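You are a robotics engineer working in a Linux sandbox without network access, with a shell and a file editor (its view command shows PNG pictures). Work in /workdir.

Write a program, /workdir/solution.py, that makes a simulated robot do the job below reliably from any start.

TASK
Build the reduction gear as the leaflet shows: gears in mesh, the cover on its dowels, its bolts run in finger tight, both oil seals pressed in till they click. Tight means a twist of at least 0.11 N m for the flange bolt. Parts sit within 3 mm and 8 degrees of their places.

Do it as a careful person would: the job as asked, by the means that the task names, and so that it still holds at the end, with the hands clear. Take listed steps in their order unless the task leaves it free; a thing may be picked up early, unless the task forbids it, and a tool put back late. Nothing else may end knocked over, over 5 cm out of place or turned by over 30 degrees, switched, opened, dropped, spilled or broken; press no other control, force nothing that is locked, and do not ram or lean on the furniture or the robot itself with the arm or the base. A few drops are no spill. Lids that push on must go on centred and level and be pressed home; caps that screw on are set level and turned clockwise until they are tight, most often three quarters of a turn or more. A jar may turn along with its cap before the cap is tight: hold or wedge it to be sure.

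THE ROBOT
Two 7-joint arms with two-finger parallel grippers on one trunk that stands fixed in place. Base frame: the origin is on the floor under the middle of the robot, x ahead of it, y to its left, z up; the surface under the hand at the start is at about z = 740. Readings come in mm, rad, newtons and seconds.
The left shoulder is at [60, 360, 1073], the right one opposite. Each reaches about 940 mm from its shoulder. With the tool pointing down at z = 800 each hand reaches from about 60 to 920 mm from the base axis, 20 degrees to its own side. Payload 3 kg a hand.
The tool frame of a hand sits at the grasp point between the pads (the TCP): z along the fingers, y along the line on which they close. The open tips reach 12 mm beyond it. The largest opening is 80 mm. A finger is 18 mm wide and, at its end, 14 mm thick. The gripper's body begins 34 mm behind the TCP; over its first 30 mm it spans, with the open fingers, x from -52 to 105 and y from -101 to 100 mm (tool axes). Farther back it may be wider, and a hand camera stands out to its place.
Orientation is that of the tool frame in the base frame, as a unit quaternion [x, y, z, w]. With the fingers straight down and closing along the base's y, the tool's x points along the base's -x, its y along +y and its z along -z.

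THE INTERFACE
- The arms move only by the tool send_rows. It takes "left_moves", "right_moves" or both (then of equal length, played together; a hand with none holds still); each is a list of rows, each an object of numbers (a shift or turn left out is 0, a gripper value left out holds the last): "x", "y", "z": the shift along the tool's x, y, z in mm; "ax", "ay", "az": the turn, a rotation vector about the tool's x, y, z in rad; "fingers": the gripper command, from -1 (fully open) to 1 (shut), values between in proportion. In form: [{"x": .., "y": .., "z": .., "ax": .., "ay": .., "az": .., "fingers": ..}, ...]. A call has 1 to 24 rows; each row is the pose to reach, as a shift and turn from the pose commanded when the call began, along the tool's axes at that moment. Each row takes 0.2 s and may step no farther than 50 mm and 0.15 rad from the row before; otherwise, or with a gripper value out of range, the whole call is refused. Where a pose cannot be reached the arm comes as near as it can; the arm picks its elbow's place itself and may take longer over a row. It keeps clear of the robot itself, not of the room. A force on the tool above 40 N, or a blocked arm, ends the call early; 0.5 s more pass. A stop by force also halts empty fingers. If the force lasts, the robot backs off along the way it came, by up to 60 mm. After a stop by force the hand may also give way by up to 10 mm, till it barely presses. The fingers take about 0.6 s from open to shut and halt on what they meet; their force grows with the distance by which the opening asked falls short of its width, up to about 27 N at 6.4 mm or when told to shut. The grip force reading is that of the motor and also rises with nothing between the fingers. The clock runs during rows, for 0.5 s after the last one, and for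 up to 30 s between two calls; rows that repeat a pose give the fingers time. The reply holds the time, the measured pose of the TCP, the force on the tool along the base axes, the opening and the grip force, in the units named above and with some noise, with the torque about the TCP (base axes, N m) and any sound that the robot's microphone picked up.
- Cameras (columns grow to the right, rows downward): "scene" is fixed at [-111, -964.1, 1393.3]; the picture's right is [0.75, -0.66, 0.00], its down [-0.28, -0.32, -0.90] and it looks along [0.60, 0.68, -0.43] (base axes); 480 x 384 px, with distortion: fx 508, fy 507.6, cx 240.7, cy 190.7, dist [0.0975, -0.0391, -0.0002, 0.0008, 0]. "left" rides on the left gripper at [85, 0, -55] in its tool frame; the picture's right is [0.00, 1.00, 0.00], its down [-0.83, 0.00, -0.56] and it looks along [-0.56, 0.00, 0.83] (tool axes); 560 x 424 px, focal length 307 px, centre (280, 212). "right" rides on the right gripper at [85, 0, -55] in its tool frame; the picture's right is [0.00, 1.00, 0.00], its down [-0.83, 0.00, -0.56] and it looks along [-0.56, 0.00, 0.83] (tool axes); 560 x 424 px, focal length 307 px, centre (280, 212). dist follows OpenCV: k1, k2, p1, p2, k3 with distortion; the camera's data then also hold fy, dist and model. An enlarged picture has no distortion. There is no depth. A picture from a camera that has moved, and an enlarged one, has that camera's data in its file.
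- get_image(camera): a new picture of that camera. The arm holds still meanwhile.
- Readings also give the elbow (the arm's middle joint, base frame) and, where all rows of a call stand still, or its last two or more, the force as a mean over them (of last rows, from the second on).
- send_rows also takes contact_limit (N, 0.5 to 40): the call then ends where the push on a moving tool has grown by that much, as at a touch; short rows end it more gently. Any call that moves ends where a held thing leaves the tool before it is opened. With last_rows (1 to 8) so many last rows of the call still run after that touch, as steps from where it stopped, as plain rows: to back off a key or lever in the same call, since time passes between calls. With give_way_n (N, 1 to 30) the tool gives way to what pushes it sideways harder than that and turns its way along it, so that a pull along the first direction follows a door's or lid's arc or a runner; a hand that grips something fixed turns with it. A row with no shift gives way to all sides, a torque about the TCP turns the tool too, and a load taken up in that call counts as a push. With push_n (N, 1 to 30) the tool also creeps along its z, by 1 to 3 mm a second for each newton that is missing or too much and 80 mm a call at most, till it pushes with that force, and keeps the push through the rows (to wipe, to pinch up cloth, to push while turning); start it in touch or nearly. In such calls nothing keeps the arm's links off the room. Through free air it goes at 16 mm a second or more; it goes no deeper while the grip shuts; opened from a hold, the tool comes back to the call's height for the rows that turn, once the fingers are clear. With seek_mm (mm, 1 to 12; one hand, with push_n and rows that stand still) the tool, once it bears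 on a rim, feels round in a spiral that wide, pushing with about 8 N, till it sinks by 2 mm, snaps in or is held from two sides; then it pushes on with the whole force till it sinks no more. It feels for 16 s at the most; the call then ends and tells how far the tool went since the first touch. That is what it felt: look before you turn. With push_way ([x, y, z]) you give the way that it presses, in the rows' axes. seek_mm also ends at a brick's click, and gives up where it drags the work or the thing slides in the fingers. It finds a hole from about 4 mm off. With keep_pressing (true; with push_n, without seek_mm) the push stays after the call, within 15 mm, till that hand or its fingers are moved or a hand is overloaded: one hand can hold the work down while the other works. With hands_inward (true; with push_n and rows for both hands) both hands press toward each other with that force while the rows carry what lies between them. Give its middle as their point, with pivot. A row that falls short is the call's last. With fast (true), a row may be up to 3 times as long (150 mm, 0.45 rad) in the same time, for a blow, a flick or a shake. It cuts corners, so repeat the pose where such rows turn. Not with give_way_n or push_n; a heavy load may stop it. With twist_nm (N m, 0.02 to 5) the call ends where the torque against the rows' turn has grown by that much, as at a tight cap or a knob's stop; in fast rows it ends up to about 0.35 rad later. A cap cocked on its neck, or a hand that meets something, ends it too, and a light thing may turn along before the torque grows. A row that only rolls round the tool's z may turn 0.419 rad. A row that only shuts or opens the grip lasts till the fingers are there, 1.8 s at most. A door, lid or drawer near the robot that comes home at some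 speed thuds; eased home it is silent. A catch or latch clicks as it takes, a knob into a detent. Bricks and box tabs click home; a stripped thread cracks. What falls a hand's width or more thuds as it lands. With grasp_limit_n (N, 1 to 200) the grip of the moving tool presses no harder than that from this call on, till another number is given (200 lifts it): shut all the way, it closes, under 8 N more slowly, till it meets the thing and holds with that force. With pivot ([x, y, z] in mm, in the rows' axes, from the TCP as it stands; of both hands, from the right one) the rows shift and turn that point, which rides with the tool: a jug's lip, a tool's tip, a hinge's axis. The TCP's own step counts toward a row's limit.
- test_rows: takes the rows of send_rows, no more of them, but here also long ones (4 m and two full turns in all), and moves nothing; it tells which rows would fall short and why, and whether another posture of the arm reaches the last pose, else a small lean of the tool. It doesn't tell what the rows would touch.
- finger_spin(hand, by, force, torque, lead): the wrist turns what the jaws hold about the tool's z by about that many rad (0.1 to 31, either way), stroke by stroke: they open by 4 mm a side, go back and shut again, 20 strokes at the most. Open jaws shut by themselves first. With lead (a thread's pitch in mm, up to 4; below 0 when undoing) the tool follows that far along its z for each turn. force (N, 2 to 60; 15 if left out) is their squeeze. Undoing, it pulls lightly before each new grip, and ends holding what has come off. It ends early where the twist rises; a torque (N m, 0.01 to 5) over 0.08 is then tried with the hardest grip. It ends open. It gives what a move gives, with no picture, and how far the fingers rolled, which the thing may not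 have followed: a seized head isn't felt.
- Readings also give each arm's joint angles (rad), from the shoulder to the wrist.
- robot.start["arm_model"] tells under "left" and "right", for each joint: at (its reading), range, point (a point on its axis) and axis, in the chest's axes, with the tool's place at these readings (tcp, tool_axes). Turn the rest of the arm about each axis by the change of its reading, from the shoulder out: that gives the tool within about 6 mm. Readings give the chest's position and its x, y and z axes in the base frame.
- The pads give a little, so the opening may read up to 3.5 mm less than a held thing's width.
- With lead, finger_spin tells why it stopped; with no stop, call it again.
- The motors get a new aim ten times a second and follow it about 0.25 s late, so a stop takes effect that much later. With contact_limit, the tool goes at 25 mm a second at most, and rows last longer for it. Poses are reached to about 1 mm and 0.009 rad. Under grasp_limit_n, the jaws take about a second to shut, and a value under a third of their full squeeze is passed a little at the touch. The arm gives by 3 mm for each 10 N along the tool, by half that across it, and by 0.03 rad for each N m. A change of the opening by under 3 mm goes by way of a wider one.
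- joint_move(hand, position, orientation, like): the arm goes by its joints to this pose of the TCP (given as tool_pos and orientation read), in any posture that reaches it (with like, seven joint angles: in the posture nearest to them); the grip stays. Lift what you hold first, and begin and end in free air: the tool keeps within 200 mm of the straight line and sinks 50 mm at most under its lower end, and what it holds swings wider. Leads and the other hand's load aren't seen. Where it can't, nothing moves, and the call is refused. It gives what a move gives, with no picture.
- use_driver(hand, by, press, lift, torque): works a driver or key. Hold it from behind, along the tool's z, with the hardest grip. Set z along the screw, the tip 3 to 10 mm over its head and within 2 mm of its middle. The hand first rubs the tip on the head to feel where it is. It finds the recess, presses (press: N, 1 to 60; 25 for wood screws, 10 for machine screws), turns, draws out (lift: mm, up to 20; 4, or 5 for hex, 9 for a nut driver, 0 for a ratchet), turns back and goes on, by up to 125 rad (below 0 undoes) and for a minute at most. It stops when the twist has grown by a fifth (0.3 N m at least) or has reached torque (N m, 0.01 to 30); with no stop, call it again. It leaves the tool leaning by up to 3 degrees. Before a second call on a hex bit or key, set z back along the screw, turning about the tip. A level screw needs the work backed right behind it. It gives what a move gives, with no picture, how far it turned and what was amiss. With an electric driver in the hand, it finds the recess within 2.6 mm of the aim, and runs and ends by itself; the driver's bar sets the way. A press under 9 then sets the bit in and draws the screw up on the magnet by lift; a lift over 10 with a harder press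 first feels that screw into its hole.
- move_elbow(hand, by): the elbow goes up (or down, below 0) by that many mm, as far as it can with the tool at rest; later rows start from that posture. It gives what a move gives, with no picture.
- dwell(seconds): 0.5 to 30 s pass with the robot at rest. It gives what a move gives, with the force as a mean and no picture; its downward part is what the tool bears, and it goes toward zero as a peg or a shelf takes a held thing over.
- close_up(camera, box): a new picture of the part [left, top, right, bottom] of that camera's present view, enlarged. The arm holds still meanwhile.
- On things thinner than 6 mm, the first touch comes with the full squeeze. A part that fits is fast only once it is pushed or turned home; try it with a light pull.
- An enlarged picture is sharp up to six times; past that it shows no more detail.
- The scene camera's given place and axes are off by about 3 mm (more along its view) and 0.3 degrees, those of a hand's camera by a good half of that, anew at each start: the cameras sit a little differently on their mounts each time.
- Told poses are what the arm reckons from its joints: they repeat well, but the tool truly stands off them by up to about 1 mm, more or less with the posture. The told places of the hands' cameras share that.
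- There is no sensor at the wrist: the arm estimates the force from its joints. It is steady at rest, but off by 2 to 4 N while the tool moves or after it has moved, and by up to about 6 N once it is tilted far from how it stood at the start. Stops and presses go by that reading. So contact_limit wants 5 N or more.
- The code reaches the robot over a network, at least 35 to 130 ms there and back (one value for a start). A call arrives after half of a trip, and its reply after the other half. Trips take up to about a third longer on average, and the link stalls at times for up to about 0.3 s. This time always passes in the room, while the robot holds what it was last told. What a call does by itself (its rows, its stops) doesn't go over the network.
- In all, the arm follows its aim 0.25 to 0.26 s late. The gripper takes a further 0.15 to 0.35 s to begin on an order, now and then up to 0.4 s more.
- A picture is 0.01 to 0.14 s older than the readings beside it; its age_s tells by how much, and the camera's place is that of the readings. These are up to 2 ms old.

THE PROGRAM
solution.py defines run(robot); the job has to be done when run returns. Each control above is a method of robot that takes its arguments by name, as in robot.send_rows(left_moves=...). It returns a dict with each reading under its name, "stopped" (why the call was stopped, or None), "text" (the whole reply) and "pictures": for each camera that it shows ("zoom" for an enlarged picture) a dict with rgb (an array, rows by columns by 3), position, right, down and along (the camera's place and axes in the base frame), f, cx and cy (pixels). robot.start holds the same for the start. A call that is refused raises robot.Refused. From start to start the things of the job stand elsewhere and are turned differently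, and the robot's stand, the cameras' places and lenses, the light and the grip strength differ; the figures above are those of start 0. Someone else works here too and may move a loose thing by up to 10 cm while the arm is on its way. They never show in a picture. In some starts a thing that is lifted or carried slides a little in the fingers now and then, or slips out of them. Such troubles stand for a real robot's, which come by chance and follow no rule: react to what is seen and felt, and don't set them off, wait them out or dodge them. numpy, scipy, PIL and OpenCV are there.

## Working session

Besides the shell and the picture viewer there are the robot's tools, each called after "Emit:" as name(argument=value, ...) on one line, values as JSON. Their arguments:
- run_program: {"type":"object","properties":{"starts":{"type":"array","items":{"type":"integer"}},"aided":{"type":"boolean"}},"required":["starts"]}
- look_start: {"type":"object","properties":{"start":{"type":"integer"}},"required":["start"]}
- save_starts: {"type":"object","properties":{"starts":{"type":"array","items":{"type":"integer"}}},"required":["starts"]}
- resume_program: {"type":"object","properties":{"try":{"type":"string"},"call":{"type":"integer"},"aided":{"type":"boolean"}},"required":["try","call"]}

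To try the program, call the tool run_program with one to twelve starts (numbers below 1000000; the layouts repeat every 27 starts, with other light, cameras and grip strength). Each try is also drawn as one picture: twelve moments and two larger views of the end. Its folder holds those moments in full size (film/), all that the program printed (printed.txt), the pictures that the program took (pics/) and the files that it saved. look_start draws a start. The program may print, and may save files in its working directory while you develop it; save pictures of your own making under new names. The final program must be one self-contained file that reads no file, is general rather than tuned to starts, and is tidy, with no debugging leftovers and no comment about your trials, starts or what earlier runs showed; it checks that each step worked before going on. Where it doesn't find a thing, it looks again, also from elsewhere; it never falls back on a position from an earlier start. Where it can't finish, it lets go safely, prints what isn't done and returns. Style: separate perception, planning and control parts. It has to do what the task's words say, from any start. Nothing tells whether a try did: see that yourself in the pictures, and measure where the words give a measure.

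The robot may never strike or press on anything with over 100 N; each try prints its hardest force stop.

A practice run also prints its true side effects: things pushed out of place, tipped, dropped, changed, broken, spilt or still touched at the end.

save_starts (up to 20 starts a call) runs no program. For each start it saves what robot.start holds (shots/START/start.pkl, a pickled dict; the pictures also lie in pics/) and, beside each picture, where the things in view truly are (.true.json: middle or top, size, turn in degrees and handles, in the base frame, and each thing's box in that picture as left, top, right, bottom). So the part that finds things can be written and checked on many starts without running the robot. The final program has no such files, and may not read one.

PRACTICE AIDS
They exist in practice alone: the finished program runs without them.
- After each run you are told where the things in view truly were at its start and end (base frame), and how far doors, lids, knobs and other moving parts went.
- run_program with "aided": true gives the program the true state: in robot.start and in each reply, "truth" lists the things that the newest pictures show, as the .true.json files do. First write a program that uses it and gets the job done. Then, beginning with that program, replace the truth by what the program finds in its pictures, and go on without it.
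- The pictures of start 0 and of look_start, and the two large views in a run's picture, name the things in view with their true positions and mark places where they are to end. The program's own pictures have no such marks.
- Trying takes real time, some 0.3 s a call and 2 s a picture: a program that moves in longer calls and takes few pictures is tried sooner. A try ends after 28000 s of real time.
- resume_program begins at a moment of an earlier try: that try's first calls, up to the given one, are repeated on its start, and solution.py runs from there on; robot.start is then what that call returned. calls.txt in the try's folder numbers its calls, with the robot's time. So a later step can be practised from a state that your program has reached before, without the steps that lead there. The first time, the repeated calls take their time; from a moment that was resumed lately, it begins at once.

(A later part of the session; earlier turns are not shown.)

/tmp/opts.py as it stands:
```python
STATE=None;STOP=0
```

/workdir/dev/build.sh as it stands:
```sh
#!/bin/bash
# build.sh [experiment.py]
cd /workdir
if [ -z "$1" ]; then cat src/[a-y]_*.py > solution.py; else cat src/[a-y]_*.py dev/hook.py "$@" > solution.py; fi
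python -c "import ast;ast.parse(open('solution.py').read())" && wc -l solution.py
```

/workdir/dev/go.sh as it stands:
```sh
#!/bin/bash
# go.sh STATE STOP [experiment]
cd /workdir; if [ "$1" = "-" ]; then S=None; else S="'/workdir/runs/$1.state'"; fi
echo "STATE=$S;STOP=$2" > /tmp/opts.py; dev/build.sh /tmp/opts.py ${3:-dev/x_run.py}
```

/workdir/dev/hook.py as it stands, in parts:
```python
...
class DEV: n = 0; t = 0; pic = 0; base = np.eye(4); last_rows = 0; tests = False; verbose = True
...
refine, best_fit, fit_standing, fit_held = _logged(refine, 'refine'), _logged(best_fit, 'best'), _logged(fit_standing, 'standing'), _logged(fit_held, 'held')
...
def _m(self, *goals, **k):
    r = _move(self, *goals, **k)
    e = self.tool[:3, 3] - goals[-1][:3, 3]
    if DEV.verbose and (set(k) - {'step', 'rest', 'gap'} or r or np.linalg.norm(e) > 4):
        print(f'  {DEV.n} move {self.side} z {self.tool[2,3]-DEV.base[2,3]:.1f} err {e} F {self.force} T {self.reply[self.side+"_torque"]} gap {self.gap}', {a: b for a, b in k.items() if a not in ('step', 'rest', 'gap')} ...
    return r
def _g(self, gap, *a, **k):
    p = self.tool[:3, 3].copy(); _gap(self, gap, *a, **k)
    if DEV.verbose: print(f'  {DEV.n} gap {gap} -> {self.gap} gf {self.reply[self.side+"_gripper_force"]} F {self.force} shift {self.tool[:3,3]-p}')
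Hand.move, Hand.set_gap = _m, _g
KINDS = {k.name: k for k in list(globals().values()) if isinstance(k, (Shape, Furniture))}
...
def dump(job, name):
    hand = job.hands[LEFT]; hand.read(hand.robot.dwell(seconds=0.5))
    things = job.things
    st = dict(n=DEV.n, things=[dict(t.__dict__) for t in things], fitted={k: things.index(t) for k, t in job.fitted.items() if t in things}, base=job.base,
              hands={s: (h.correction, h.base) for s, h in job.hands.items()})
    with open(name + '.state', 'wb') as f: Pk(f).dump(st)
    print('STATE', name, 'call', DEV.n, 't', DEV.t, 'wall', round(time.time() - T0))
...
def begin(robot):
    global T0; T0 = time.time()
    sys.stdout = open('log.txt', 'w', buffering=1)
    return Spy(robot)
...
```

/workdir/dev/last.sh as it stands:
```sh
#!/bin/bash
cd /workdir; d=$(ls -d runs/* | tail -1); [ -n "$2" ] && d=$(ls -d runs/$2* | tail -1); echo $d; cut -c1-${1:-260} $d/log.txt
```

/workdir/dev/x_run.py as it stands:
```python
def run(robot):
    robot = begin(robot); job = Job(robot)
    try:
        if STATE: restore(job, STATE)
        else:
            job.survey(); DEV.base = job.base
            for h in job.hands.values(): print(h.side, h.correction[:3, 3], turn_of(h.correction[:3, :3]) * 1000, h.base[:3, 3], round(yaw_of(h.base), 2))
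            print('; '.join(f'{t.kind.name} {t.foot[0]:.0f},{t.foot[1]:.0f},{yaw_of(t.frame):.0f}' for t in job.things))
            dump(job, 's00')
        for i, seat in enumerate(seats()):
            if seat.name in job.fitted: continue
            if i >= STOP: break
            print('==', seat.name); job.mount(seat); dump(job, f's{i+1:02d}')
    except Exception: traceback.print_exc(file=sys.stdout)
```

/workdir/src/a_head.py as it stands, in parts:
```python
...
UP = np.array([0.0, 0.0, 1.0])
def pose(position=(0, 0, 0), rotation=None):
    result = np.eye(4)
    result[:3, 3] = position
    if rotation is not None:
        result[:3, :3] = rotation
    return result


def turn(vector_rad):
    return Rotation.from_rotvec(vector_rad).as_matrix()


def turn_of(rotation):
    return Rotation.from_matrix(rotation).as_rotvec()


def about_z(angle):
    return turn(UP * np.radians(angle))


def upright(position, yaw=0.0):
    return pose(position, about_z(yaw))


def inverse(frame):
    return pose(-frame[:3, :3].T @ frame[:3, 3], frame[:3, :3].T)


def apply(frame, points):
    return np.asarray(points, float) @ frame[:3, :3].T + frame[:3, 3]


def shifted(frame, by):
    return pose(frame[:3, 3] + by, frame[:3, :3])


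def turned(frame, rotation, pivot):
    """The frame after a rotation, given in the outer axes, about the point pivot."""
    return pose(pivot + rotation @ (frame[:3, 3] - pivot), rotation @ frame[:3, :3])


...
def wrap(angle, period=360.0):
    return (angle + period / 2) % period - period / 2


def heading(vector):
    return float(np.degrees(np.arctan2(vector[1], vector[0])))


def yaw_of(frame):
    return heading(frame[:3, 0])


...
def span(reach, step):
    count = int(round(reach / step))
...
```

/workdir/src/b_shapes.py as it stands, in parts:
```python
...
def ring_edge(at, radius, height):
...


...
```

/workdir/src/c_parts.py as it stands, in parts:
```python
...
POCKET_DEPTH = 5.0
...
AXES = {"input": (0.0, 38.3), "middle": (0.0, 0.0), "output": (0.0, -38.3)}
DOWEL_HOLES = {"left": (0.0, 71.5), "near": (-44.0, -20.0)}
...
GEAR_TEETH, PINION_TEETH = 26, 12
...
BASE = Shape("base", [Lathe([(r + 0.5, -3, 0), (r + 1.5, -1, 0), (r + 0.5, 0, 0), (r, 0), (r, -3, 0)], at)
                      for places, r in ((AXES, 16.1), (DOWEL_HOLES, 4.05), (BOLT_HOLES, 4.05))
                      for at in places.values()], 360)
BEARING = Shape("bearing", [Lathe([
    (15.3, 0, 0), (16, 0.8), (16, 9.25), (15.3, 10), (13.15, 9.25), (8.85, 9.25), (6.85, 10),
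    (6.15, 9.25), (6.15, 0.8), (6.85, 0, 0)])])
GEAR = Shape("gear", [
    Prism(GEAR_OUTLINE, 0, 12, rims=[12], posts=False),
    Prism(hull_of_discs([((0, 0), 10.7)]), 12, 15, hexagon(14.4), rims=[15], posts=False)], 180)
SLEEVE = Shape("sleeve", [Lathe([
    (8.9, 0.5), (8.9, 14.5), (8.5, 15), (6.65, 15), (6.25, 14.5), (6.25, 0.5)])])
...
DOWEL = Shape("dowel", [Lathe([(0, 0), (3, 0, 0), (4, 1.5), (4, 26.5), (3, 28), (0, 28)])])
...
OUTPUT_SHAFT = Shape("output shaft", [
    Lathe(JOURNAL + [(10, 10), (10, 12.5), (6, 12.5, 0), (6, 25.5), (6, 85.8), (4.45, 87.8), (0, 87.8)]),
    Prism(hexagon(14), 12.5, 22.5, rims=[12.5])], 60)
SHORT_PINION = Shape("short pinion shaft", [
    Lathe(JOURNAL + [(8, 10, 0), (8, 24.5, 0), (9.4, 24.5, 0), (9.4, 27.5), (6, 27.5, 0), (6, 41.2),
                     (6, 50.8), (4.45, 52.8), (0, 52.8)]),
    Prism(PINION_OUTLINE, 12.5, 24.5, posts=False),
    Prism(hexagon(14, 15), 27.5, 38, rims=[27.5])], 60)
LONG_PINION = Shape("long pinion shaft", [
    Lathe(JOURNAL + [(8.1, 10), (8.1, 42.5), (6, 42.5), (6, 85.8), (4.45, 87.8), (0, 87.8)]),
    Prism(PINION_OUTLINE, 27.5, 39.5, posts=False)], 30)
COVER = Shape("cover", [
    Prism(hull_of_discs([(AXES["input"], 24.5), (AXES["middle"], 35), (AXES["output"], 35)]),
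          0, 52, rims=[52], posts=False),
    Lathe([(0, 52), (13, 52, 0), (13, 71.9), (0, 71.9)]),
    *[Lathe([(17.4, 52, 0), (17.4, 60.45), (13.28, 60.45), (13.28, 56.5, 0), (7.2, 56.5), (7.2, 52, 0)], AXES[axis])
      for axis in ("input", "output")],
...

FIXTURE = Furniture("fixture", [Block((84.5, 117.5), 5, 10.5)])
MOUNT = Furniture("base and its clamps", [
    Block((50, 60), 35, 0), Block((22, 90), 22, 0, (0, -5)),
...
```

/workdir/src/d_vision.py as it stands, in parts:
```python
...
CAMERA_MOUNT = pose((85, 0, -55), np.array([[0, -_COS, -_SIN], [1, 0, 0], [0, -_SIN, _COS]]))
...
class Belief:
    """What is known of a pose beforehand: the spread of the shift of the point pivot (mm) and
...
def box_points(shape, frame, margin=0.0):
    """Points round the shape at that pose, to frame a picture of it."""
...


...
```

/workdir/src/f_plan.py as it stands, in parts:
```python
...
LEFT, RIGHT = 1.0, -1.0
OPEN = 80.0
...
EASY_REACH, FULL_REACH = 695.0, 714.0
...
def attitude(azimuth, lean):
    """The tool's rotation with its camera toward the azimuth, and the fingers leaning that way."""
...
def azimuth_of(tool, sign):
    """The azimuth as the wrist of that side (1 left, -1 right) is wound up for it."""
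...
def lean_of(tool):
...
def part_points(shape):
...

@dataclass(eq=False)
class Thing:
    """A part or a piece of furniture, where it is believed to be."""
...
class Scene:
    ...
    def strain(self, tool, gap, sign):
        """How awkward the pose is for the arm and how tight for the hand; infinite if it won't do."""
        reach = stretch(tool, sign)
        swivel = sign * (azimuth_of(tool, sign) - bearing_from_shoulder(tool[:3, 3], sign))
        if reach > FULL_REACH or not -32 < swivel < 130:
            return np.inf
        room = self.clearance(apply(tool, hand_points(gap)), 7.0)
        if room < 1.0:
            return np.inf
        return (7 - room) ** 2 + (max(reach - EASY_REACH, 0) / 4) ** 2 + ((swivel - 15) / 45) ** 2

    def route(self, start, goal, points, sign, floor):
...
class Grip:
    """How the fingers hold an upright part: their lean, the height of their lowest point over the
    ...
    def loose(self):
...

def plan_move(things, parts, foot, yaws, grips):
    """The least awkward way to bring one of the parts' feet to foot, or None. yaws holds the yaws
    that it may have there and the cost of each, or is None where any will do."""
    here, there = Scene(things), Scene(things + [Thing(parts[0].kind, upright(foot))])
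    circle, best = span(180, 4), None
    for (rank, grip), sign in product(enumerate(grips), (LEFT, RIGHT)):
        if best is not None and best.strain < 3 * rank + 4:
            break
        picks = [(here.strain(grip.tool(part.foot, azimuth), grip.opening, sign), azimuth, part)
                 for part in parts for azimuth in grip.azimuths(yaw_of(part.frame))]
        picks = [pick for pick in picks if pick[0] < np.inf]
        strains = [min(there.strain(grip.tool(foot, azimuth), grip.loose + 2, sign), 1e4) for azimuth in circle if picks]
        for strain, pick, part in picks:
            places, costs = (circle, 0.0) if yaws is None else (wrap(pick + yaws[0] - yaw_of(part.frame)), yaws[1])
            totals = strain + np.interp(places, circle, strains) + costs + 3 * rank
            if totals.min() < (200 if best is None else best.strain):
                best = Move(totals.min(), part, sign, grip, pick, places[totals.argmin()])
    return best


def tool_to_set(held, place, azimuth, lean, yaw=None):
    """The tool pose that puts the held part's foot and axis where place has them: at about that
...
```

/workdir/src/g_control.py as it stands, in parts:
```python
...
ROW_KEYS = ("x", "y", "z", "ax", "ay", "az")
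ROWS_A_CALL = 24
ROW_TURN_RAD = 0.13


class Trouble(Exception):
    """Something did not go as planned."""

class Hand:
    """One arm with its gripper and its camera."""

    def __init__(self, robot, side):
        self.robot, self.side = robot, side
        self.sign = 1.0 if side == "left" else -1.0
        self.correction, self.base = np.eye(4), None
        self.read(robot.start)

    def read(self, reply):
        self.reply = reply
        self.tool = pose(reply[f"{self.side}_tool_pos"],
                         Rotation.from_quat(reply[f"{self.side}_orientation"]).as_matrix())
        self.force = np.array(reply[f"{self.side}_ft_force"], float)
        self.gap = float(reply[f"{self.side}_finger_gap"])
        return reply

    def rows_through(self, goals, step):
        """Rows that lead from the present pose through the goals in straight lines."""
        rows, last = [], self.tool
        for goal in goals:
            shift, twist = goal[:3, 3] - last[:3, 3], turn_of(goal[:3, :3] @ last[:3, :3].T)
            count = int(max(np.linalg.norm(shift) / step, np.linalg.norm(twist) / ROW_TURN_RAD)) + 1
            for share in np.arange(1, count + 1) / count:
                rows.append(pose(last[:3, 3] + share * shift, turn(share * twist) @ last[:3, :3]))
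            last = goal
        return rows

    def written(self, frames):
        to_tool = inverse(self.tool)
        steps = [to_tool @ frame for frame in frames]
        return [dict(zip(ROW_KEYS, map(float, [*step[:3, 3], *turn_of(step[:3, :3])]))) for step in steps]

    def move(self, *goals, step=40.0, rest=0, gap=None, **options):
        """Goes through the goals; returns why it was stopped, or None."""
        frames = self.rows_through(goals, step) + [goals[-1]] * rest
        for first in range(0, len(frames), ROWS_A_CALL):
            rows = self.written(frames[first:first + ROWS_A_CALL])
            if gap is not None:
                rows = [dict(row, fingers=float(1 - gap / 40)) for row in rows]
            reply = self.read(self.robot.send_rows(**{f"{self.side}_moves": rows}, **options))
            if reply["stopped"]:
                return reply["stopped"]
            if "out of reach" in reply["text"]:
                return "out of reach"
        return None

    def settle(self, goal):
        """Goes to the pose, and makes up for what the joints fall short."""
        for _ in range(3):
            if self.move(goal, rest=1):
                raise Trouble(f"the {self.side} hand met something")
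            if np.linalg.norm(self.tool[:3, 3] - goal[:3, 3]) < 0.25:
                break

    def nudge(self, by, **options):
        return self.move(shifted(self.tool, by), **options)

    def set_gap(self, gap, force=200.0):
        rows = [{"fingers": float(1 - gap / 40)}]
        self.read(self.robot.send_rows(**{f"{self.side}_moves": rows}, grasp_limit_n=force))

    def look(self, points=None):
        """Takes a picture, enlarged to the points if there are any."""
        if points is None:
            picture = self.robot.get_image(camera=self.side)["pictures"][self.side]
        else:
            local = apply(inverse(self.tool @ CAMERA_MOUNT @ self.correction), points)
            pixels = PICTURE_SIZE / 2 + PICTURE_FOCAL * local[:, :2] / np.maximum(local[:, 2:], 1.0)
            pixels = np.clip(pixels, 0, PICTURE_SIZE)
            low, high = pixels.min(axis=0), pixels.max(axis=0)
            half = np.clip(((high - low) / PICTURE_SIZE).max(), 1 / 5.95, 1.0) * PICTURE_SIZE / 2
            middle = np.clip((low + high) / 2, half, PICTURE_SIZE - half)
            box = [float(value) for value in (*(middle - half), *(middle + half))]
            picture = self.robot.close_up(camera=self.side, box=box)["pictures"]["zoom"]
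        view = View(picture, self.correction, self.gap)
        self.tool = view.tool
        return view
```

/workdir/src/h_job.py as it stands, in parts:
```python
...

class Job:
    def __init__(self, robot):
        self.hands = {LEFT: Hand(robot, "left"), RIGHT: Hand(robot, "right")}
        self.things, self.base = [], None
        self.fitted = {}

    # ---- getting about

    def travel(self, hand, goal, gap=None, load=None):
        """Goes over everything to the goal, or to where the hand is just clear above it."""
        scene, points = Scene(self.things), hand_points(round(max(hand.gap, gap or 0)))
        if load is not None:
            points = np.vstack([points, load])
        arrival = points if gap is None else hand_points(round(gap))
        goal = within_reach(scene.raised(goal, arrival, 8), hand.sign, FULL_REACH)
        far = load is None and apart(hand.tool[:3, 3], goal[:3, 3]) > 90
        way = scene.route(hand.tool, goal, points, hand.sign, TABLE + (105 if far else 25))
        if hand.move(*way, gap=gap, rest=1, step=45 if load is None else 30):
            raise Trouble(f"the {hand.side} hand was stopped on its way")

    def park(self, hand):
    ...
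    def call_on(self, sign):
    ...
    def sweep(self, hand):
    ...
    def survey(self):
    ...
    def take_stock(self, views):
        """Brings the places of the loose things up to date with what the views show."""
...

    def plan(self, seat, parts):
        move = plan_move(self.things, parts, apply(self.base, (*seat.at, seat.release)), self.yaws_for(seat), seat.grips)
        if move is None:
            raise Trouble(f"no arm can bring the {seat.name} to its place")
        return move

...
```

```bash
cd /workdir; python - <<'E'
import re
p='src/g_control.py';s=open(p).read()
a=s.index("class Hand:");b=s.index("    def look(")
s=s[:a]+'''class Hand:
    """One arm with its gripper and its camera. tool is where the hand reads that it is, and aim
    is the pose from which the next rows are counted."""

    def __init__(self, robot, side):
        self.robot, self.side = robot, side
        self.sign = LEFT if side == "left" else RIGHT
        self.correction, self.base = np.eye(4), None
        self.read(robot.start)

    def read(self, reply, aim=None, share=1.0):
        """Takes in a reply. The joints stick a little, so that share of what the tool fell short
        of its aim is made up for in the next move."""
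        self.reply = reply
        self.tool = pose(reply[f"{self.side}_tool_pos"], Rotation.from_quat(reply[f"{self.side}_orientation"]).as_matrix())
        self.force = np.array(reply[f"{self.side}_ft_force"], float)
        self.gap = float(reply[f"{self.side}_finger_gap"])
        if aim is None or np.linalg.norm(turn_of(aim[:3, :3] @ self.tool[:3, :3].T)) > 0.012:
            aim = self.tool
        self.aim = shifted(aim, share * (self.tool[:3, 3] - aim[:3, 3]))
        return reply

    def rows_through(self, goals, step):
        """Poses that lead through the goals in straight lines."""
        rows, last = [], self.aim
        for goal in goals:
            shift, twist = goal[:3, 3] - last[:3, 3], turn_of(goal[:3, :3] @ last[:3, :3].T)
            count = int(max(np.linalg.norm(shift) / step, np.linalg.norm(twist) / ROW_TURN_RAD)) + 1
            for share in np.arange(1, count + 1) / count:
                rows.append(pose(last[:3, 3] + share * shift, turn(share * twist) @ last[:3, :3]))
            last = goal
        return rows

    def written(self, frames):
        to_tool = inverse(self.aim)
        steps = [to_tool @ frame for frame in frames]
        return [dict(zip(ROW_KEYS, map(float, [*step[:3, 3], *turn_of(step[:3, :3])]))) for step in steps]

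    def move(self, *goals, step=40.0, rest=1, gap=None, **options):
        """Goes through the goals; returns why it was stopped, or None."""
        frames = self.rows_through(goals, step) + [goals[-1]] * rest
        for first in range(0, len(frames), ROWS_A_CALL):
            chunk = frames[first:first + ROWS_A_CALL]
            rows = self.written(chunk)
            if gap is not None:
                rows = [dict(row, fingers=float(1 - gap / 40)) for row in rows]
            reply = self.robot.send_rows(**{f"{self.side}_moves": rows}, **options)
            stopped = reply["stopped"] or ("out of reach" if "out of reach" in reply["text"] else None)
            self.read(reply, chunk[-1], 1.0 if stopped else 0.6)
            if stopped:
                return stopped
        return None

    def nudge(self, by, **options):
        return self.move(shifted(self.aim, by), **options)

    def lower(self, goal, stages=(0.0,), limit=TOUCH_N):
        """Feels its way down to the pose by way of those heights over it; returns how high it stays."""
        for height in stages:
            if self.move(shifted(goal, height * UP), contact_limit=limit, step=5):
                break
        return self.tool[2, 3] - goal[2, 3]

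    def set_gap(self, gap, force=200.0):
        rows = [{"fingers": float(1 - gap / 40)}]
        self.read(self.robot.send_rows(**{f"{self.side}_moves": rows}, grasp_limit_n=force), self.aim, 0.0)

'''+s[b:]
s=s.replace("ROW_TURN_RAD = 0.13\n","ROW_TURN_RAD = 0.13\nTOUCH_N = 6.0\n")
open(p,'w').write(s)

p='src/f_plan.py';s=open(p).read()
s=s.replace("""        return (7 - room) ** 2 + (max(reach - EASY_REACH, 0) / 4) ** 2 + ((swivel - 15) / 45) ** 2
""","""        across = max(-sign * tool[1, 3], 0)
        return (7 - room) ** 2 + (max(reach - EASY_REACH, 0) / 4) ** 2 + ((swivel - 15) / 45) ** 2 + (across / 50) ** 2
""")
s=s.replace("def plan_move(things, parts, foot, yaws, grips):","def plan_move(things, parts, foot, yaws, grips, signs=(LEFT, RIGHT)):")
s=s.replace("product(enumerate(grips), (LEFT, RIGHT))","product(enumerate(grips), signs)")
open(p,'w').write(s)

p='src/h_job.py';s=open(p).read()
a=s.index("@dataclass\nclass Seat");b=s.index("class Job:")
s=s[:a]+'''HOVER = 25.0


@dataclass
class Seat:
    """A part's place in the gear, and how it gets there. The heights are those of the part's foot
    over the base's face: at home, where the hand lets go, and where it first meets its seat.
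    guide names the fitted part that leads it there, and mate the one whose teeth it meets."""
    name: str
    shape: Shape
    at: tuple
    home: float
    release: float
    entry: float
    grips: tuple
    guide: str = None
    mate: str = None


def seats():
    floor = -POCKET_DEPTH
    long_top, short_top = floor + OUTPUT_SHAFT.height, floor + SHORT_PINION.height
    ring = tuple(Grip(lean, 4, 0, 32) for lean in (15, 22))
    pin = tuple(Grip(lean, 14, -2, 8) for lean in (18, 30))
    long = tuple(Grip(lean, 62, 0, 12) for lean in (16, 24))
    short = tuple(Grip(lean, 41, -2, 12) for lean in (16, 24))
    teeth = tuple(Grip(lean, 2, ahead, 55.3, 90 + 180 / GEAR_TEETH, 360 / GEAR_TEETH) for lean, ahead in ((22, 0), (32, 4), (38, 5), (44, 5)))
    sleeve = tuple(Grip(lean, 4, 0, 17.8) for lean in (20, 30))
    knob = tuple(Grip(lean, 61, 0, 26) for lean in (20, 26))
    shafts = {"input": "long pinion shaft", "middle": "short pinion shaft", "output": "output shaft"}
    return [
        *[Seat(f"lower {axis} bearing", BEARING, AXES[axis], floor, -3, 0, ring) for axis in ("middle", "output", "input")],
        *[Seat(f"{hole} dowel", DOWEL, at, -12, -10, 0, pin) for hole, at in DOWEL_HOLES.items()],
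        Seat("short pinion shaft", SHORT_PINION, AXES["middle"], floor, floor + 1, floor + 10, short, "lower middle bearing"),
        Seat("output shaft", OUTPUT_SHAFT, AXES["output"], floor, floor + 1, floor + 10, long, "lower output bearing"),
        Seat("lower gear", GEAR, AXES["output"], 7.5, 14.5, long_top, teeth, "output shaft", "short pinion shaft"),
        Seat("upper gear", GEAR, AXES["middle"], 22.5, 25.5, short_top, teeth, "short pinion shaft"),
        Seat("sleeve", SLEEVE, AXES["output"], 22.5, 37.5, long_top, sleeve, "output shaft"),
        Seat("long pinion shaft", LONG_PINION, AXES["input"], floor, floor + 1, floor + 12, long, "lower input bearing", "upper gear"),
        Seat("upper middle bearing", BEARING, AXES["middle"], 37.5, 41.5, short_top, ring, shafts["middle"]),
        *[Seat(f"upper {axis} bearing", BEARING, AXES[axis], 37.5, 47.5, long_top, ring, shafts[axis]) for axis in ("output", "input")],
        Seat("cover", COVER, AXES["middle"], 0, 1, long_top, knob),
    ]


'''+s[b:]
a=s.index("    def plan(self, seat, parts):")
s=s[:a]+'''    def plan(self, seat, parts, signs=(LEFT, RIGHT)):
        foot = apply(self.base, (*seat.at, seat.release))
        move = plan_move(self.things, parts, foot, self.yaws_for(seat), seat.grips, signs)
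        if move is None:
            raise Trouble(f"no arm can bring the {seat.name} to its place")
        return move

    def yaws_for(self, seat):
        """The yaws that the part may have in its seat, with the cost of each; None if any will do."""
        if seat.shape is COVER:
            return np.array([yaw_of(self.base)]), np.zeros(1)
        if seat.shape is not GEAR and seat.mate is None:
            return None
        yaws = np.arange(0, 360, 0.25)
        costs = np.zeros(len(yaws))
        if seat.shape is GEAR:
            guide = self.fitted[seat.guide]
            costs += (wrap(yaws - yaw_of(guide.frame) - HEX_YAW[guide.kind], 60) / 0.8) ** 2
        if seat.mate is not None:
            costs += (mesh_error(self.fitted[seat.mate], seat.shape, apply(self.base, (*seat.at, 0)), yaws) / 10) ** 2
        return yaws[costs < 30], costs[costs < 30]

    def inspect(self, hand, part, move):
        """Looks straight down on the part and corrects its pose."""
        rotation = attitude(move.pick, move.grip.lean)
        eye = part.foot + (part.kind.height + 120 + 2 * max(part.kind.radius - 30, 0)) * UP
        self.travel(hand, pose(eye - rotation @ CAMERA_MOUNT[:3, 3], rotation), OPEN)
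        view = hand.look(box_points(part.kind, part.frame, 9))
        fit = fit_standing([view], part.kind, upright(part.foot, yaw_of(part.frame)), 8, 1.5 if part.rack else 0.2)
        if fit.score < 0.35:
            raise Trouble(f"the {part.kind.name} is not where it was")
        part.frame = fit.frame

    def pick(self, hand, part, move):
        """Takes the part; returns its pose in the tool's frame."""
        grip = move.grip
        axis = apply(part.frame, UP * (grip.height + 6)) * (1, 1, 0) + part.foot[2] * UP
        tool = grip.tool(axis, move.pick)
        self.travel(hand, shifted(tool, (part.kind.height - grip.height + 3) * UP), grip.opening)
        if hand.lower(tool, (4, 0), 8) > 1.5:
            raise Trouble(f"the fingers met something beside the {part.kind.name}")
        held = inverse(hand.tool) @ part.frame
        hand.set_gap(0)
        if not -4.5 < hand.gap - grip.width < 2:
            raise Trouble(f"the fingers did not close on the {part.kind.name}")
        self.things.remove(part)
        hand.nudge((32 if part.rack else 12) * UP, step=12)
        return shifted(held, (0, -apply(held, UP * (grip.height + 6))[1], 0))

    # ---- fitting

    def fitted_for(self, hand):
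        """The fitted parts by name, each with its pose as that hand would see it."""
        return {name: (part.kind, hand.base @ inverse(self.base) @ part.frame) for name, part in self.fitted.items()}

    def find_entry(self, hand, seat, load):
        """Looks at the seat; returns the pose that the part has at its entry."""
        fitted, nominal = self.fitted_for(hand), hand.base @ pose((*seat.at, seat.entry))
        shape, frame = fitted.pop(seat.guide, (BASE, hand.base))
        others = [load, *fitted.values()]
        if shape is BASE:
            view = hand.look(apply(frame, ring_edge(seat.at, 48, 0)[::20, :3]))
            fit = refine([view], BASE, frame, Belief(frame, (1, 1, 0.2), (0.05, 0.05, 0.1), np.array([*seat.at, 0])), others)
            return fit.frame @ pose((*seat.at, seat.entry)) if fit.score > 0.3 else nominal
        view = hand.look(box_points(shape, frame, 4))
        belief = Belief(frame, (0.7, 0.7, 0.2), (0.5, 0.5, 5 if shape.period else 0.01))
        fit = refine([view], shape, frame, belief, others)
        if fit.score < 0.3:
            return nominal
        self.fitted[seat.guide].frame = upright(self.fitted[seat.guide].foot, yaw_of(fit.frame))
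        return upright((*apply(fit.frame, UP * shape.height)[:2], nominal[2, 3]))

    def yaw_near(self, seat, yaw):
        choices = self.yaws_for(seat)
        if choices is None:
            return None
        yaws, costs = choices
        return yaws[np.argmin(costs + (wrap(yaws - yaw) / 2) ** 2)]

    def lower_in(self, hand, seat, tool, axis):
        """Lowers the part from its entry to where it is let go; a keyed part is tried at a few turns."""
        goal = shifted(tool, (seat.release - seat.entry) * UP)
        depth = seat.entry - seat.release
        high = hand.lower(goal, (depth + 12, depth + 6, depth + 1.5, 0))
        for twist in (2.5, -2.5, 5, -5, 8, -8) if seat.shape is GEAR or seat.mate else ():
            if high < 1.2:
                break
            goal_turned = turned(goal, about_z(twist), axis)
            hand.nudge(2.5 * UP)
            hand.move(shifted(goal_turned, (high + 2.5) * UP))
            high = hand.lower(goal_turned)
        return high < 1.2

    def insert(self, hand, seat, move, held):
        """Brings the held part into its seat and lets go; returns the pose in which it was left."""
        grip, shape = move.grip, seat.shape
        above = hand.base @ pose((*seat.at, seat.entry + HOVER))
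        self.travel(hand, tool_to_set(held, above, move.place, grip.lean), load=apply(held, part_points(shape)))
        for attempt in range(3):
            view = hand.look(box_points(shape, hand.tool @ held, 5))
            held = fit_held(view, shape, held, grip.height + 5).frame
            entry = self.find_entry(hand, seat, (shape, hand.tool @ held))
            tool = tool_to_set(held, entry, move.place, grip.lean, self.yaw_near(seat, yaw_of(hand.tool @ held)))
            if self.lower_in(hand, seat, tool, entry[:3, 3]):
                break
            hand.move(shifted(tool, HOVER * UP), step=10)
        else:
            raise Trouble(f"the {shape.name} does not go in")
        left = upright((*entry[:2, 3], hand.base[2, 3] + seat.home), yaw_of(hand.tool @ held))
        hand.set_gap(grip.loose)
        hand.nudge(max(shape.height - grip.height + 12, seat.entry - seat.release) * UP, step=15, gap=grip.loose)
        return left

    def confirm(self, hand, seat, frame):
        view = hand.look(box_points(seat.shape, frame, 4))
        yaws = span(6, 2) if seat.shape.period else [0]
        guesses = [frame @ upright(rise * UP, yaw) for rise in np.arange(-3, seat.release - seat.home + 3, 1.0) for yaw in yaws]
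        belief = Belief(frame, (0.2, 0.2, 5), (1, 1, 5 if seat.shape.period else 0.01))
        fit = best_fit([view], seat.shape, guesses, 1, belief, list(self.fitted_for(hand).values()))
        self.fitted[seat.name] = Thing(seat.shape, upright(apply(self.base, (*seat.at, seat.home)), yaw_of(fit.frame)))
        self.things.append(self.fitted[seat.name])

    def recover(self, hand):
        hand.set_gap(min(hand.gap + 6, OPEN))
        hand.nudge(40 * UP, step=15)
        self.take_stock(self.sweep(hand))

    def mount(self, seat):
        for attempt in range(4):
            move = self.plan(seat, self.loose(seat.shape))
            hand, part = self.call_on(move.sign), move.part
            try:
                self.inspect(hand, part, move)
                move = self.plan(seat, [part], [hand.sign])
                held = self.pick(hand, part, move)
            except Trouble as trouble:
                print(f"{seat.name}: {trouble}")
                self.recover(hand)
                continue
            return self.confirm(hand, seat, self.insert(hand, seat, move, held))
        raise Trouble(f"the {seat.name} could not be fitted")
'''
s=s.replace("gap=gap, rest=1, step=45","gap=gap, step=45")
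open(p,'w').write(s)

p='src/c_parts.py';s=open(p).read()
s=s.replace('\nFIXTURE = Furniture','''HEX_YAW = {OUTPUT_SHAFT: 0.0, SHORT_PINION: -15.0}

FIXTURE = Furniture''')
open(p,'w').write(s)
p='src/f_plan.py';s=open(p).read()
s+='''

def mesh_error(mate, shape, foot, yaws):
    """How far, in degrees of a tooth's pitch of 360, a wheel at foot is out of mesh with its mate."""
    own, other = (GEAR_TEETH if kind is GEAR else PINION_TEETH for kind in (shape, mate.kind))
    toward = heading(mate.foot - foot)
    return wrap(own * (toward - yaws) + other * (toward + 180 - yaw_of(mate.frame)) - 180)
'''
open(p,'w').write(s)
p='dev/hook.py';s=open(p).read()
s=s.replace("hand.read(hand.robot.dwell(seconds=0.5))","hand.robot.dwell(seconds=0.5)")
s=s.replace("if DEV.verbose and (set(k) - {'step', 'rest', 'gap'} or r or np.linalg.norm(e) > 4):","if DEV.verbose and (r or np.linalg.norm(e) > 4):")
s=s.replace("Hand.move, Hand.set_gap = _m, _g","""_lower = Hand.lower
def _l(self, goal, *a, **k):
    r = _lower(self, goal, *a, **k)
    if DEV.verbose: print(f'  {DEV.n} lower {a} err {self.tool[:3,3]-goal[:3,3]} F {self.force}')
    return r
Hand.move, Hand.set_gap, Hand.lower = _m, _g, _l""")
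s=s.replace("""F {self.force} shift {self.tool[:3,3]-p}')""","""F {self.force}')""")
open(p,'w').write(s)
E
dev/go.sh 012_start0/s00 7
```

```text
1526 solution.py
```

Emit:
resume_program(try="012_start0", call=41)

```text
start 0: the program ran to its end; ended at 259 s after 126 calls; force stops 0; side effects: gb lay is still touched; picture: runs/017_start0/film.png
truly, at the start (base frame, mm): shaft bearing middle [620.0, 62.0, 745.0], turned -61.0 degrees; shaft bearing middle [682.0, 181.0, 745.0], turned -107.0 degrees; shaft bearing middle [765.0, 180.0, 745.0], turned -81.0 degrees; shaft bearing middle [700.0, 246.0, 745.0], turned -123.0 degrees; shaft bearing middle [587.0, 311.0, 745.0], turned -123.0 degrees; shaft bearing middle [625.0, 213.0, 745.0], turned -109.0 degrees; long pinion shaft middle [826.0, 296.0, 788.0], turned -86.0 degrees; short pinion shaft middle [835.0, 173.0, 771.0], turned -86.0 degrees; output shaft middle [830.0, 235.0, 788.0], turned -86.0 degrees; large gear middle [680.0, 426.0, 747.0], turned -55.0 degrees; large gear middle [858.0, 432.0, 747.0], turned -112.0 degrees; spacer sleeve middle [868.0, -373.0, 747.0], turned -71.0 degrees; gear cover middle [828.0, -247.0, 776.0], turned -88.0 degrees; dowel pin middle [683.0, -183.0, 758.0], turned -85.0 degrees; dowel pin middle [687.0, -226.0, 758.0], turned -85.0 degrees; flange bolt middle [729.0, -294.0, 779.0], turned -119.0 degrees
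truly, at the end (base frame, mm): shaft bearing middle [790.0, -38.0, 764.0], turned -129.0 degrees; shaft bearing middle [682.0, 181.0, 745.0], turned -107.0 degrees; shaft bearing middle [790.0, 38.0, 764.0], turned -37.0 degrees; shaft bearing middle [700.0, 246.0, 745.0], turned -123.0 degrees; shaft bearing middle [587.0, 311.0, 745.0], turned -123.0 degrees; shaft bearing middle [790.0, 0.0, 764.0], turned -119.0 degrees; long pinion shaft middle [826.0, 296.0, 788.0], turned -86.0 degrees; short pinion shaft middle [805.0, 61.0, 821.0], turned -106.0 degrees; output shaft middle [830.0, 235.0, 788.0], turned -86.0 degrees; large gear middle [680.0, 426.0, 747.0], turned -55.0 degrees; large gear middle [858.0, 432.0, 747.0], turned -112.0 degrees; spacer sleeve middle [868.0, -373.0, 747.0], turned -71.0 degrees; gear cover middle [828.0, -247.0, 776.0], turned -88.0 degrees; flange bolt middle [729.0, -294.0, 779.0], turned -119.0 degrees; flange bolt middle [706.0, -336.0, 779.0], turned -119.0 degrees; flange bolt middle [682.0, -378.0, 779.0], turned -119.0 degrees
```

```bash
cd /workdir; dev/last.sh 220
```

```text
runs/017_start0
== lower middle bearing
  v0044_0 standing bearing 0.88 [-163.95  213.05  -23.19] yaw -0.1 tilt [ 0.02 -0.06]
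  plan left strain 22.2 lean 15 pick 0 place -12
  47 lower ((4, 0), 8) err [-0.1  -0.35  0.34] F [ 0.3 -0.1  1.9]
  48 gap 0 -> 0.0 gf 16.1 F [0.6 0.  2. ]
lower middle bearing: the fingers did not close on the bearing
  49 gap 6.0 -> 5.9 gf 0.1 F [0.5 0.  1.8]
  v0060_1 standing bearing 0.88 [-182.92  151.77  -23.5 ] yaw -0.0 tilt [ 0.03 -0.05]
  plan left strain 22.2 lean 15 pick -6 place -12
  63 lower ((4, 0), 8) err [ 0.1  -0.32  0.19] F [1.2 2.1 1.5]
  64 gap 0 -> 30.8 gf 26.7 F [1.2 2.3 1.5]
  v0067_2 held bearing 0.82 moved [-0.32 -0.06 -0.05] turned [0.24 0.09 0.  ] gap 30.8
  v0068_3 refine base 0.95 [ 0.67 -0.36  0.55] yaw -0.0 tilt [ 0.01 -0.01]
  72 lower ((15, 9, 4.5, 0),) err [0.1  0.03 0.1 ] F [-0.5 -0.1  0.8]
  73 gap 36.0 -> 35.9 gf 0.1 F [-0.4  0.2  1.3]
  v0075_4 best bearing 0.72 [ 0.5   0.08 -4.19] yaw -5.8 tilt [0.08 0.09]
STATE s01 call 76 t 131.0 wall 53
== lower output bearing
  v0079_5 standing bearing 0.87 [-170.5    63.15  -24.58] yaw -0.0 tilt [0.02 0.  ]
  plan right strain 25.9 lean 15 pick 24 place -44
  82 lower ((4, 0), 8) err [0.48 0.19 0.08] F [-1.1 -0.3 -0.4]
  83 gap 0 -> 30.4 gf 27.7 F [-0.9 -0.3 -0.4]
  v0086_6 held bearing 0.80 moved [-0.79  0.04  0.27] turned [-0.14  0.31  0.  ] gap 30.4
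  v0087_7 refine base 0.93 [ 0.03 -0.1  -0.03] yaw -0.0 tilt [ 0.01 -0.  ]
  91 lower ((15, 9, 4.5, 0),) err [ 0.32 -0.35  2.04] F [-0.5 -1.3  3.2]
  v0093_8 held bearing 0.80 moved [-0.08  0.01  0.05] turned [-0.07 -0.23  0.  ] gap 30.4
  v0094_9 refine base 0.90 [ 0.05 -0.27  0.04] yaw -0.0 tilt [ 0.   -0.01]
  98 lower ((15, 9, 4.5, 0),) err [ 0.55 -0.17 -0.18] F [ 2.5 -0.2  1.6]
  99 gap 36.0 -> 36.3 gf 0.2 F [0.3 0.9 0.2]
  v0101_10 best bearing 0.77 [ -0.12 -38.47  -5.15] yaw -68.1 tilt [-0.18  0.2 ]
STATE s02 call 102 t 165.4 wall 90
== lower input bearing
  v0105_11 standing bearing 0.86 [-23.37 178.36 -23.12] yaw -0.1 tilt [-0.02 -0.04]
  plan left strain 24.0 lean 15 pick -0 place 44
  108 lower ((4, 0), 8) err [ 0.34  0.08 -0.07] F [-0.1  0.7  2.1]
  109 gap 0 -> 30.4 gf 27.2 F [0.2 0.6 2. ]
  v0112_12 held bearing 0.83 moved [-0.41 -0.03  0.28] turned [0.09 0.12 0.  ] gap 30.4
  v0113_13 refine base 0.94 [0.21 0.19 0.41] yaw -0.0 tilt [-0.01 -0.  ]
  117 lower ((15, 9, 4.5, 0),) err [ 0.37 -0.17 -0.07] F [ 1.  -0.3  0.8]
  118 gap 36.0 -> 36.3 gf 0.1 F [ 0.7 -0.4  1.5]
  v0120_14 best bearing 0.76 [ 0.04 38.59 -4.17] yaw 44.0 tilt [-0.07 -0.18]
STATE s03 call 121 t 191.7 wall 117
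== left dowel
  v0124_15 standing dowel 0.83 [-107.09 -181.46  -20.44] yaw 6.0 tilt [-0.12 -0.08]
  plan right strain 27.6 lean 30 pick -0 place 36
  127 lower ((4, 0), 8) err [-0.39 -0.07 -0.04] F [-0.4 -0.3 -0.7]
  128 gap 0 -> 7.0 gf 27.0 F [-0.5 -0.4 -0.7]
  v0131_16 held dowel 0.69 moved [-0.83 -0.01 -0.28] turned [-0.77  0.33  0.  ] gap 7.0
  v0132_17 refine base 0.90 [ 0.19 -0.24  0.01] yaw 0.1 tilt [-0.01 -0.01]
  136 lower ((22, 16, 11.5, 0),) err [ 0.59 -0.12  0.29] F [2.2 0.8 1.5]
  137 gap 12.0 -> 12.1 gf 0.1 F [0.1 0.8 0.1]
  v0139_18 best dowel 0.45 [ -0.02  71.46 -14.13] yaw 41.8 tilt [0.1  0.07]
STATE s04 call 140 t 219.4 wall 146
== near dowel
  v0142_19 standing dowel 0.89 [-102.37 -226.13  -19.83] yaw 5.9 tilt [-0.08 -0.12]
  plan right strain 22.6 lean 18 pick -6 place -16
  145 lower ((4, 0), 8) err [ 0.38  0.29 -0.43] F [-1.2  0.8  1.2]
  146 gap 0 -> 7.0 gf 26.5 F [-1.2  0.8  1.1]
  v0149_20 held dowel 0.69 moved [-0.88  0.02 -0.15] turned [ 0.27  0.37 -0.  ] gap 7.0
  v0150_21 refine base 0.87 [ 0.12 -0.05 -0.  ] yaw -0.1 tilt [ 0.   -0.02]
  154 lower ((22, 16, 11.5, 0),) err [ 0.72 -0.42  0.55] F [ 1.8 -0.2  0.6]
  155 gap 12.0 -> 12.1 gf 0.0 F [-0.6  1.1 -0.8]
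  v0157_22 best dowel 0.40 [-43.99 -20.07 -13.86] yaw -4.0 tilt [-0.1  -0.12]
STATE s05 call 158 t 242.2 wall 172
== short pinion shaft
  v0161_23 standing short pinion shaft 0.55 [ 46.76 171.91 -19.35] yaw 49.3 tilt [ 0.18 -0.04]
  plan left strain 24.0 lean 16 pick 19 place -12
  164 lower ((4, 0), 8) err [ 0.56 -0.39  0.17] F [-0.1  0.4  3.2]
  165 gap 0 -> 11.3 gf 27.0 F [-0.2  0.5  3.2]
    [167 send_rows t=259.3] None left hand out of reach, approached as far as the arm can: row 6 (row 6: joint 1 at its end (1 is at the shoulder); short by 12.0 mm and 0.035 rad)
  167 move left z 85.1 err [15.65 61.52 -0.07] F [-0.4  1.1 -0.4] T [-0.13, -0.06, -0.03] gap 11.3 {}
Traceback (most recent call last):
  File "solution.py", line 1525, in run
    print('==', seat.name); job.mount(seat); dump(job, f's{i+1:02d}')
                            ~~~~~~~~~^^^^^^
  File "solution.py", line 1416, in mount
    return self.confirm(hand, seat, self.insert(hand, seat, move, held))
                                    ~~~~~~~~~~~^^^^^^^^^^^^^^^^^^^^^^^^
  File "solution.py", line 1374, in insert
    self.travel(hand, tool_to_set(held, above, move.place, grip.lean), load=apply(held, part_points(shape)))
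    ~~~~~~~~~~~^^^^^^^^^^^^^^^^^^^^^^^^^^^^^^^^^^^^^^^^^^^^^^^^^^^^^^^^^^^^^^^^^^^^^^^^^^^^^^^^^^^^^^^^^^^^^
  File "solution.py", line 1201, in travel
    raise Trouble(f"the {hand.side} hand was stopped on its way")
<run_path>.Trouble: the left hand was stopped on its way
```

```bash
cd /workdir; python - <<'E'
import pickle
s=pickle.load(open('shots/0/start.pkl','rb'))
for side in ('left','right'):
    m=s['arm_model'][side]
    print(side,{k:v for k,v in m.items() if k!='joints'})
    for j in m['joints']: print('  ',j)
print([k for k in s])
E
```

```text
left {'at': [0.24836, -0.05253, 0.09983, 2.32111, 0.00716, 0.87336, 0.34313], 'range': [[-2.86234, 2.86234], [-1.72788, 1.72788], [-2.86234, 2.86234], [0.10472, 3.03687], [-2.86234, 2.86234], [-0.57596, 3.12414], [-3.64774, 2.07694]], 'point': [[60.0, 360.0, 0.0], [60.0, 360.0, 0.0], [43.9, 364.1, 315.6], [121.4, 336.0, 319.9], [448.1, 218.4, 136.3], [448.1, 218.4, 136.3], [530.8, 188.8, 29.2]], 'axis': [[0.0, 0.0, -1.0], [0.2458, 0.9693, 0.0], [0.0509, -0.0129, -0.9986], [0.3411, 0.94, 0.0052], [-0.7213, 0.2581, 0.6427], [0.3368, 0.9416, -0.0002], [0.0007, 0.0, 1.0]], 'slides': [False, False, False, False, False, False, False], 'tcp': [530.8, 188.8, -70.8], 'tool_axes': [[-1.0, 0.0003, 0.0007], [0.0003, 1.0, 0.0], [-0.0007, 0.0, -1.0]]}Traceback (most recent call last):
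  File "<stdin>", line 6, in <module>
KeyError: 'joints'
```

View /workdir/runs/017_start0/film.png

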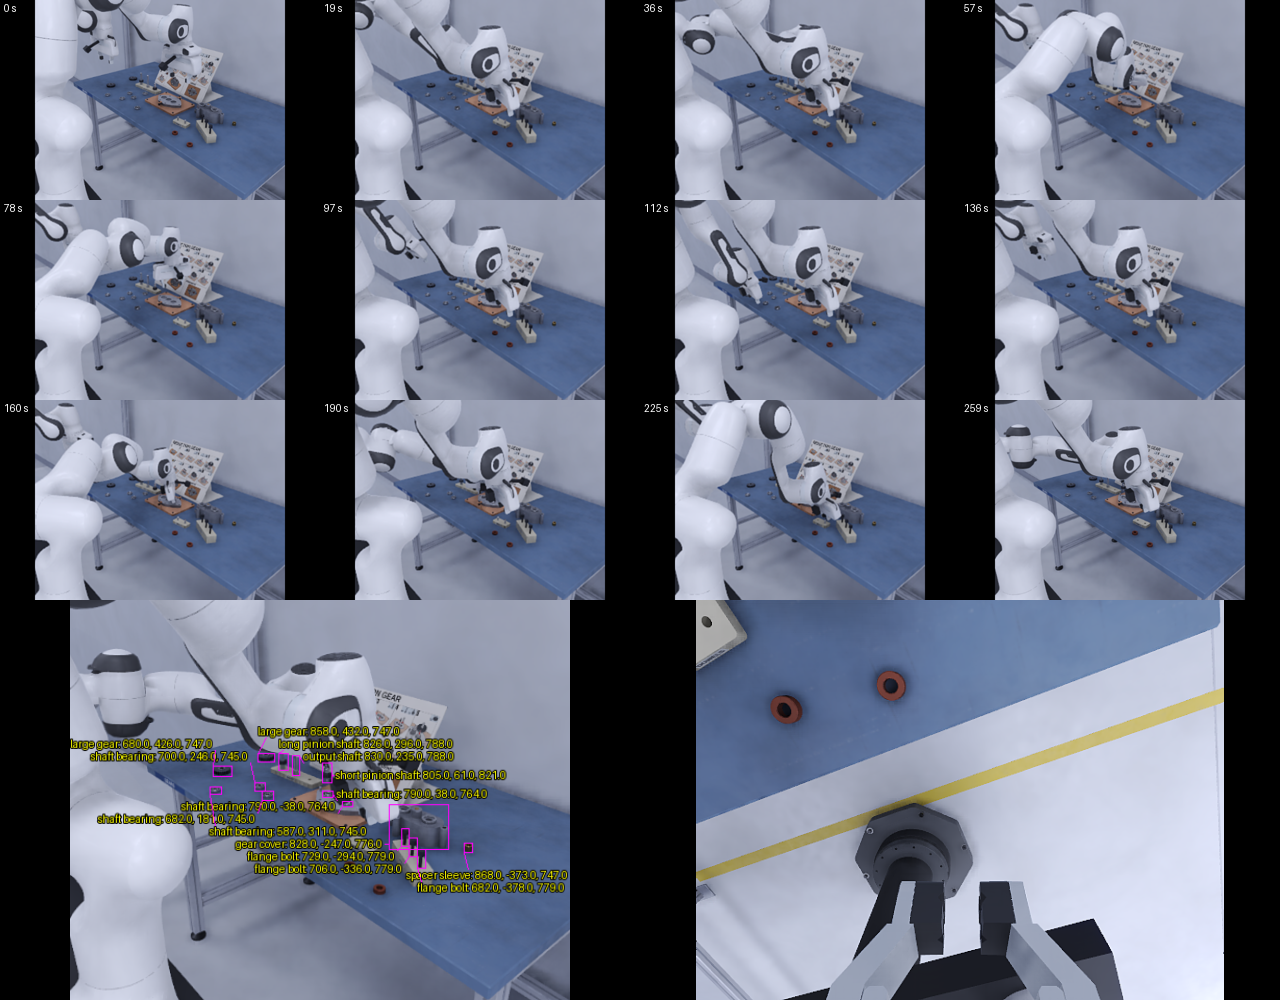

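```bash
cd /workdir; cat >> dev/hook.py <<'E'
def joints(h): return np.array(h.reply[h.side + '_joint angles'])
E
cat > dev/x_post.py <<'E'
def run(robot):
    robot = begin(robot); job = Job(robot)
    _t = Job.travel
    def t(self, hand, *a, **k):
        _t(self, hand, *a, **k); print(hand.side[0], hand.tool[:3, 3].round(), round(azimuth_of(hand.tool, hand.sign)), round(lean_of(hand.tool)), joints(hand), hand.reply[hand.side + '_elbow'][2])
    Job.travel = t
    try:
        job.survey()
        h = job.call_on(LEFT)
        for k in range(2):
            for p, az, lean in (((620, 200, 830), 0, 15), ((790, 0, 830), -12, 15), ((640, 400, 830), 40, 38), ((790, -30, 870), -50, 38), ((830, 240, 860), 20, 16), ((790, 38, 830), 44, 15)):
                job.travel(h, pose(p, attitude(az, lean)))
                if k:
                    h.read(robot.move_elbow(hand='left', by=200)); print('    elbow', joints(h), h.reply['left_elbow'][2], DEV.t)
            job.park(h)
            q = Rotation.from_matrix(h.tool[:3, :3]).as_quat()
            h.read(robot.joint_move(hand='left', position=list(map(float, h.tool[:3, 3])), orientation=list(map(float, q)), like=[0, 0.1, 0, 2.2, 0, 1, -2.]))
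            print('    joint', joints(h), h.tool[:3, 3], DEV.t)
    except Exception: traceback.print_exc(file=sys.stdout)
E
dev/go.sh - 0 dev/x_post.py
```

```text
1532 solution.py
```

Emit:
run_program(starts=[0])

```text
start 0: the program ran to its end; ended at 139 s after 63 calls; force stops 0; side effects: none; picture: runs/018_start0/film.png
truly, at the start (base frame, mm): shaft bearing middle [620.0, 62.0, 745.0], turned -61.0 degrees; shaft bearing middle [682.0, 181.0, 745.0], turned -107.0 degrees; shaft bearing middle [765.0, 180.0, 745.0], turned -81.0 degrees; shaft bearing middle [700.0, 246.0, 745.0], turned -123.0 degrees; shaft bearing middle [587.0, 311.0, 745.0], turned -123.0 degrees; shaft bearing middle [625.0, 213.0, 745.0], turned -109.0 degrees; long pinion shaft middle [826.0, 296.0, 788.0], turned -86.0 degrees; short pinion shaft middle [835.0, 173.0, 771.0], turned -86.0 degrees; output shaft middle [830.0, 235.0, 788.0], turned -86.0 degrees; large gear middle [680.0, 426.0, 747.0], turned -55.0 degrees; large gear middle [858.0, 432.0, 747.0], turned -112.0 degrees; spacer sleeve middle [868.0, -373.0, 747.0], turned -71.0 degrees; gear cover middle [828.0, -247.0, 776.0], turned -88.0 degrees; dowel pin middle [683.0, -183.0, 758.0], turned -85.0 degrees; dowel pin middle [687.0, -226.0, 758.0], turned -85.0 degrees; flange bolt middle [729.0, -294.0, 779.0], turned -119.0 degrees
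truly, at the end (base frame, mm): shaft bearing middle [620.0, 62.0, 745.0], turned -61.0 degrees; shaft bearing middle [682.0, 181.0, 745.0], turned -107.0 degrees; shaft bearing middle [765.0, 180.0, 745.0], turned -81.0 degrees; shaft bearing middle [700.0, 246.0, 745.0], turned -123.0 degrees; shaft bearing middle [587.0, 311.0, 745.0], turned -123.0 degrees; shaft bearing middle [625.0, 213.0, 745.0], turned -109.0 degrees; long pinion shaft middle [826.0, 296.0, 788.0], turned -86.0 degrees; short pinion shaft middle [835.0, 173.0, 771.0], turned -86.0 degrees; output shaft middle [830.0, 235.0, 788.0], turned -86.0 degrees; large gear middle [680.0, 426.0, 747.0], turned -55.0 degrees; large gear middle [858.0, 432.0, 747.0], turned -112.0 degrees; spacer sleeve middle [868.0, -373.0, 747.0], turned -71.0 degrees; gear cover middle [828.0, -247.0, 776.0], turned -88.0 degrees; dowel pin middle [683.0, -183.0, 758.0], turned -85.0 degrees; dowel pin middle [687.0, -226.0, 758.0], turned -85.0 degrees; flange bolt middle [729.0, -294.0, 779.0], turned -119.0 degrees
```

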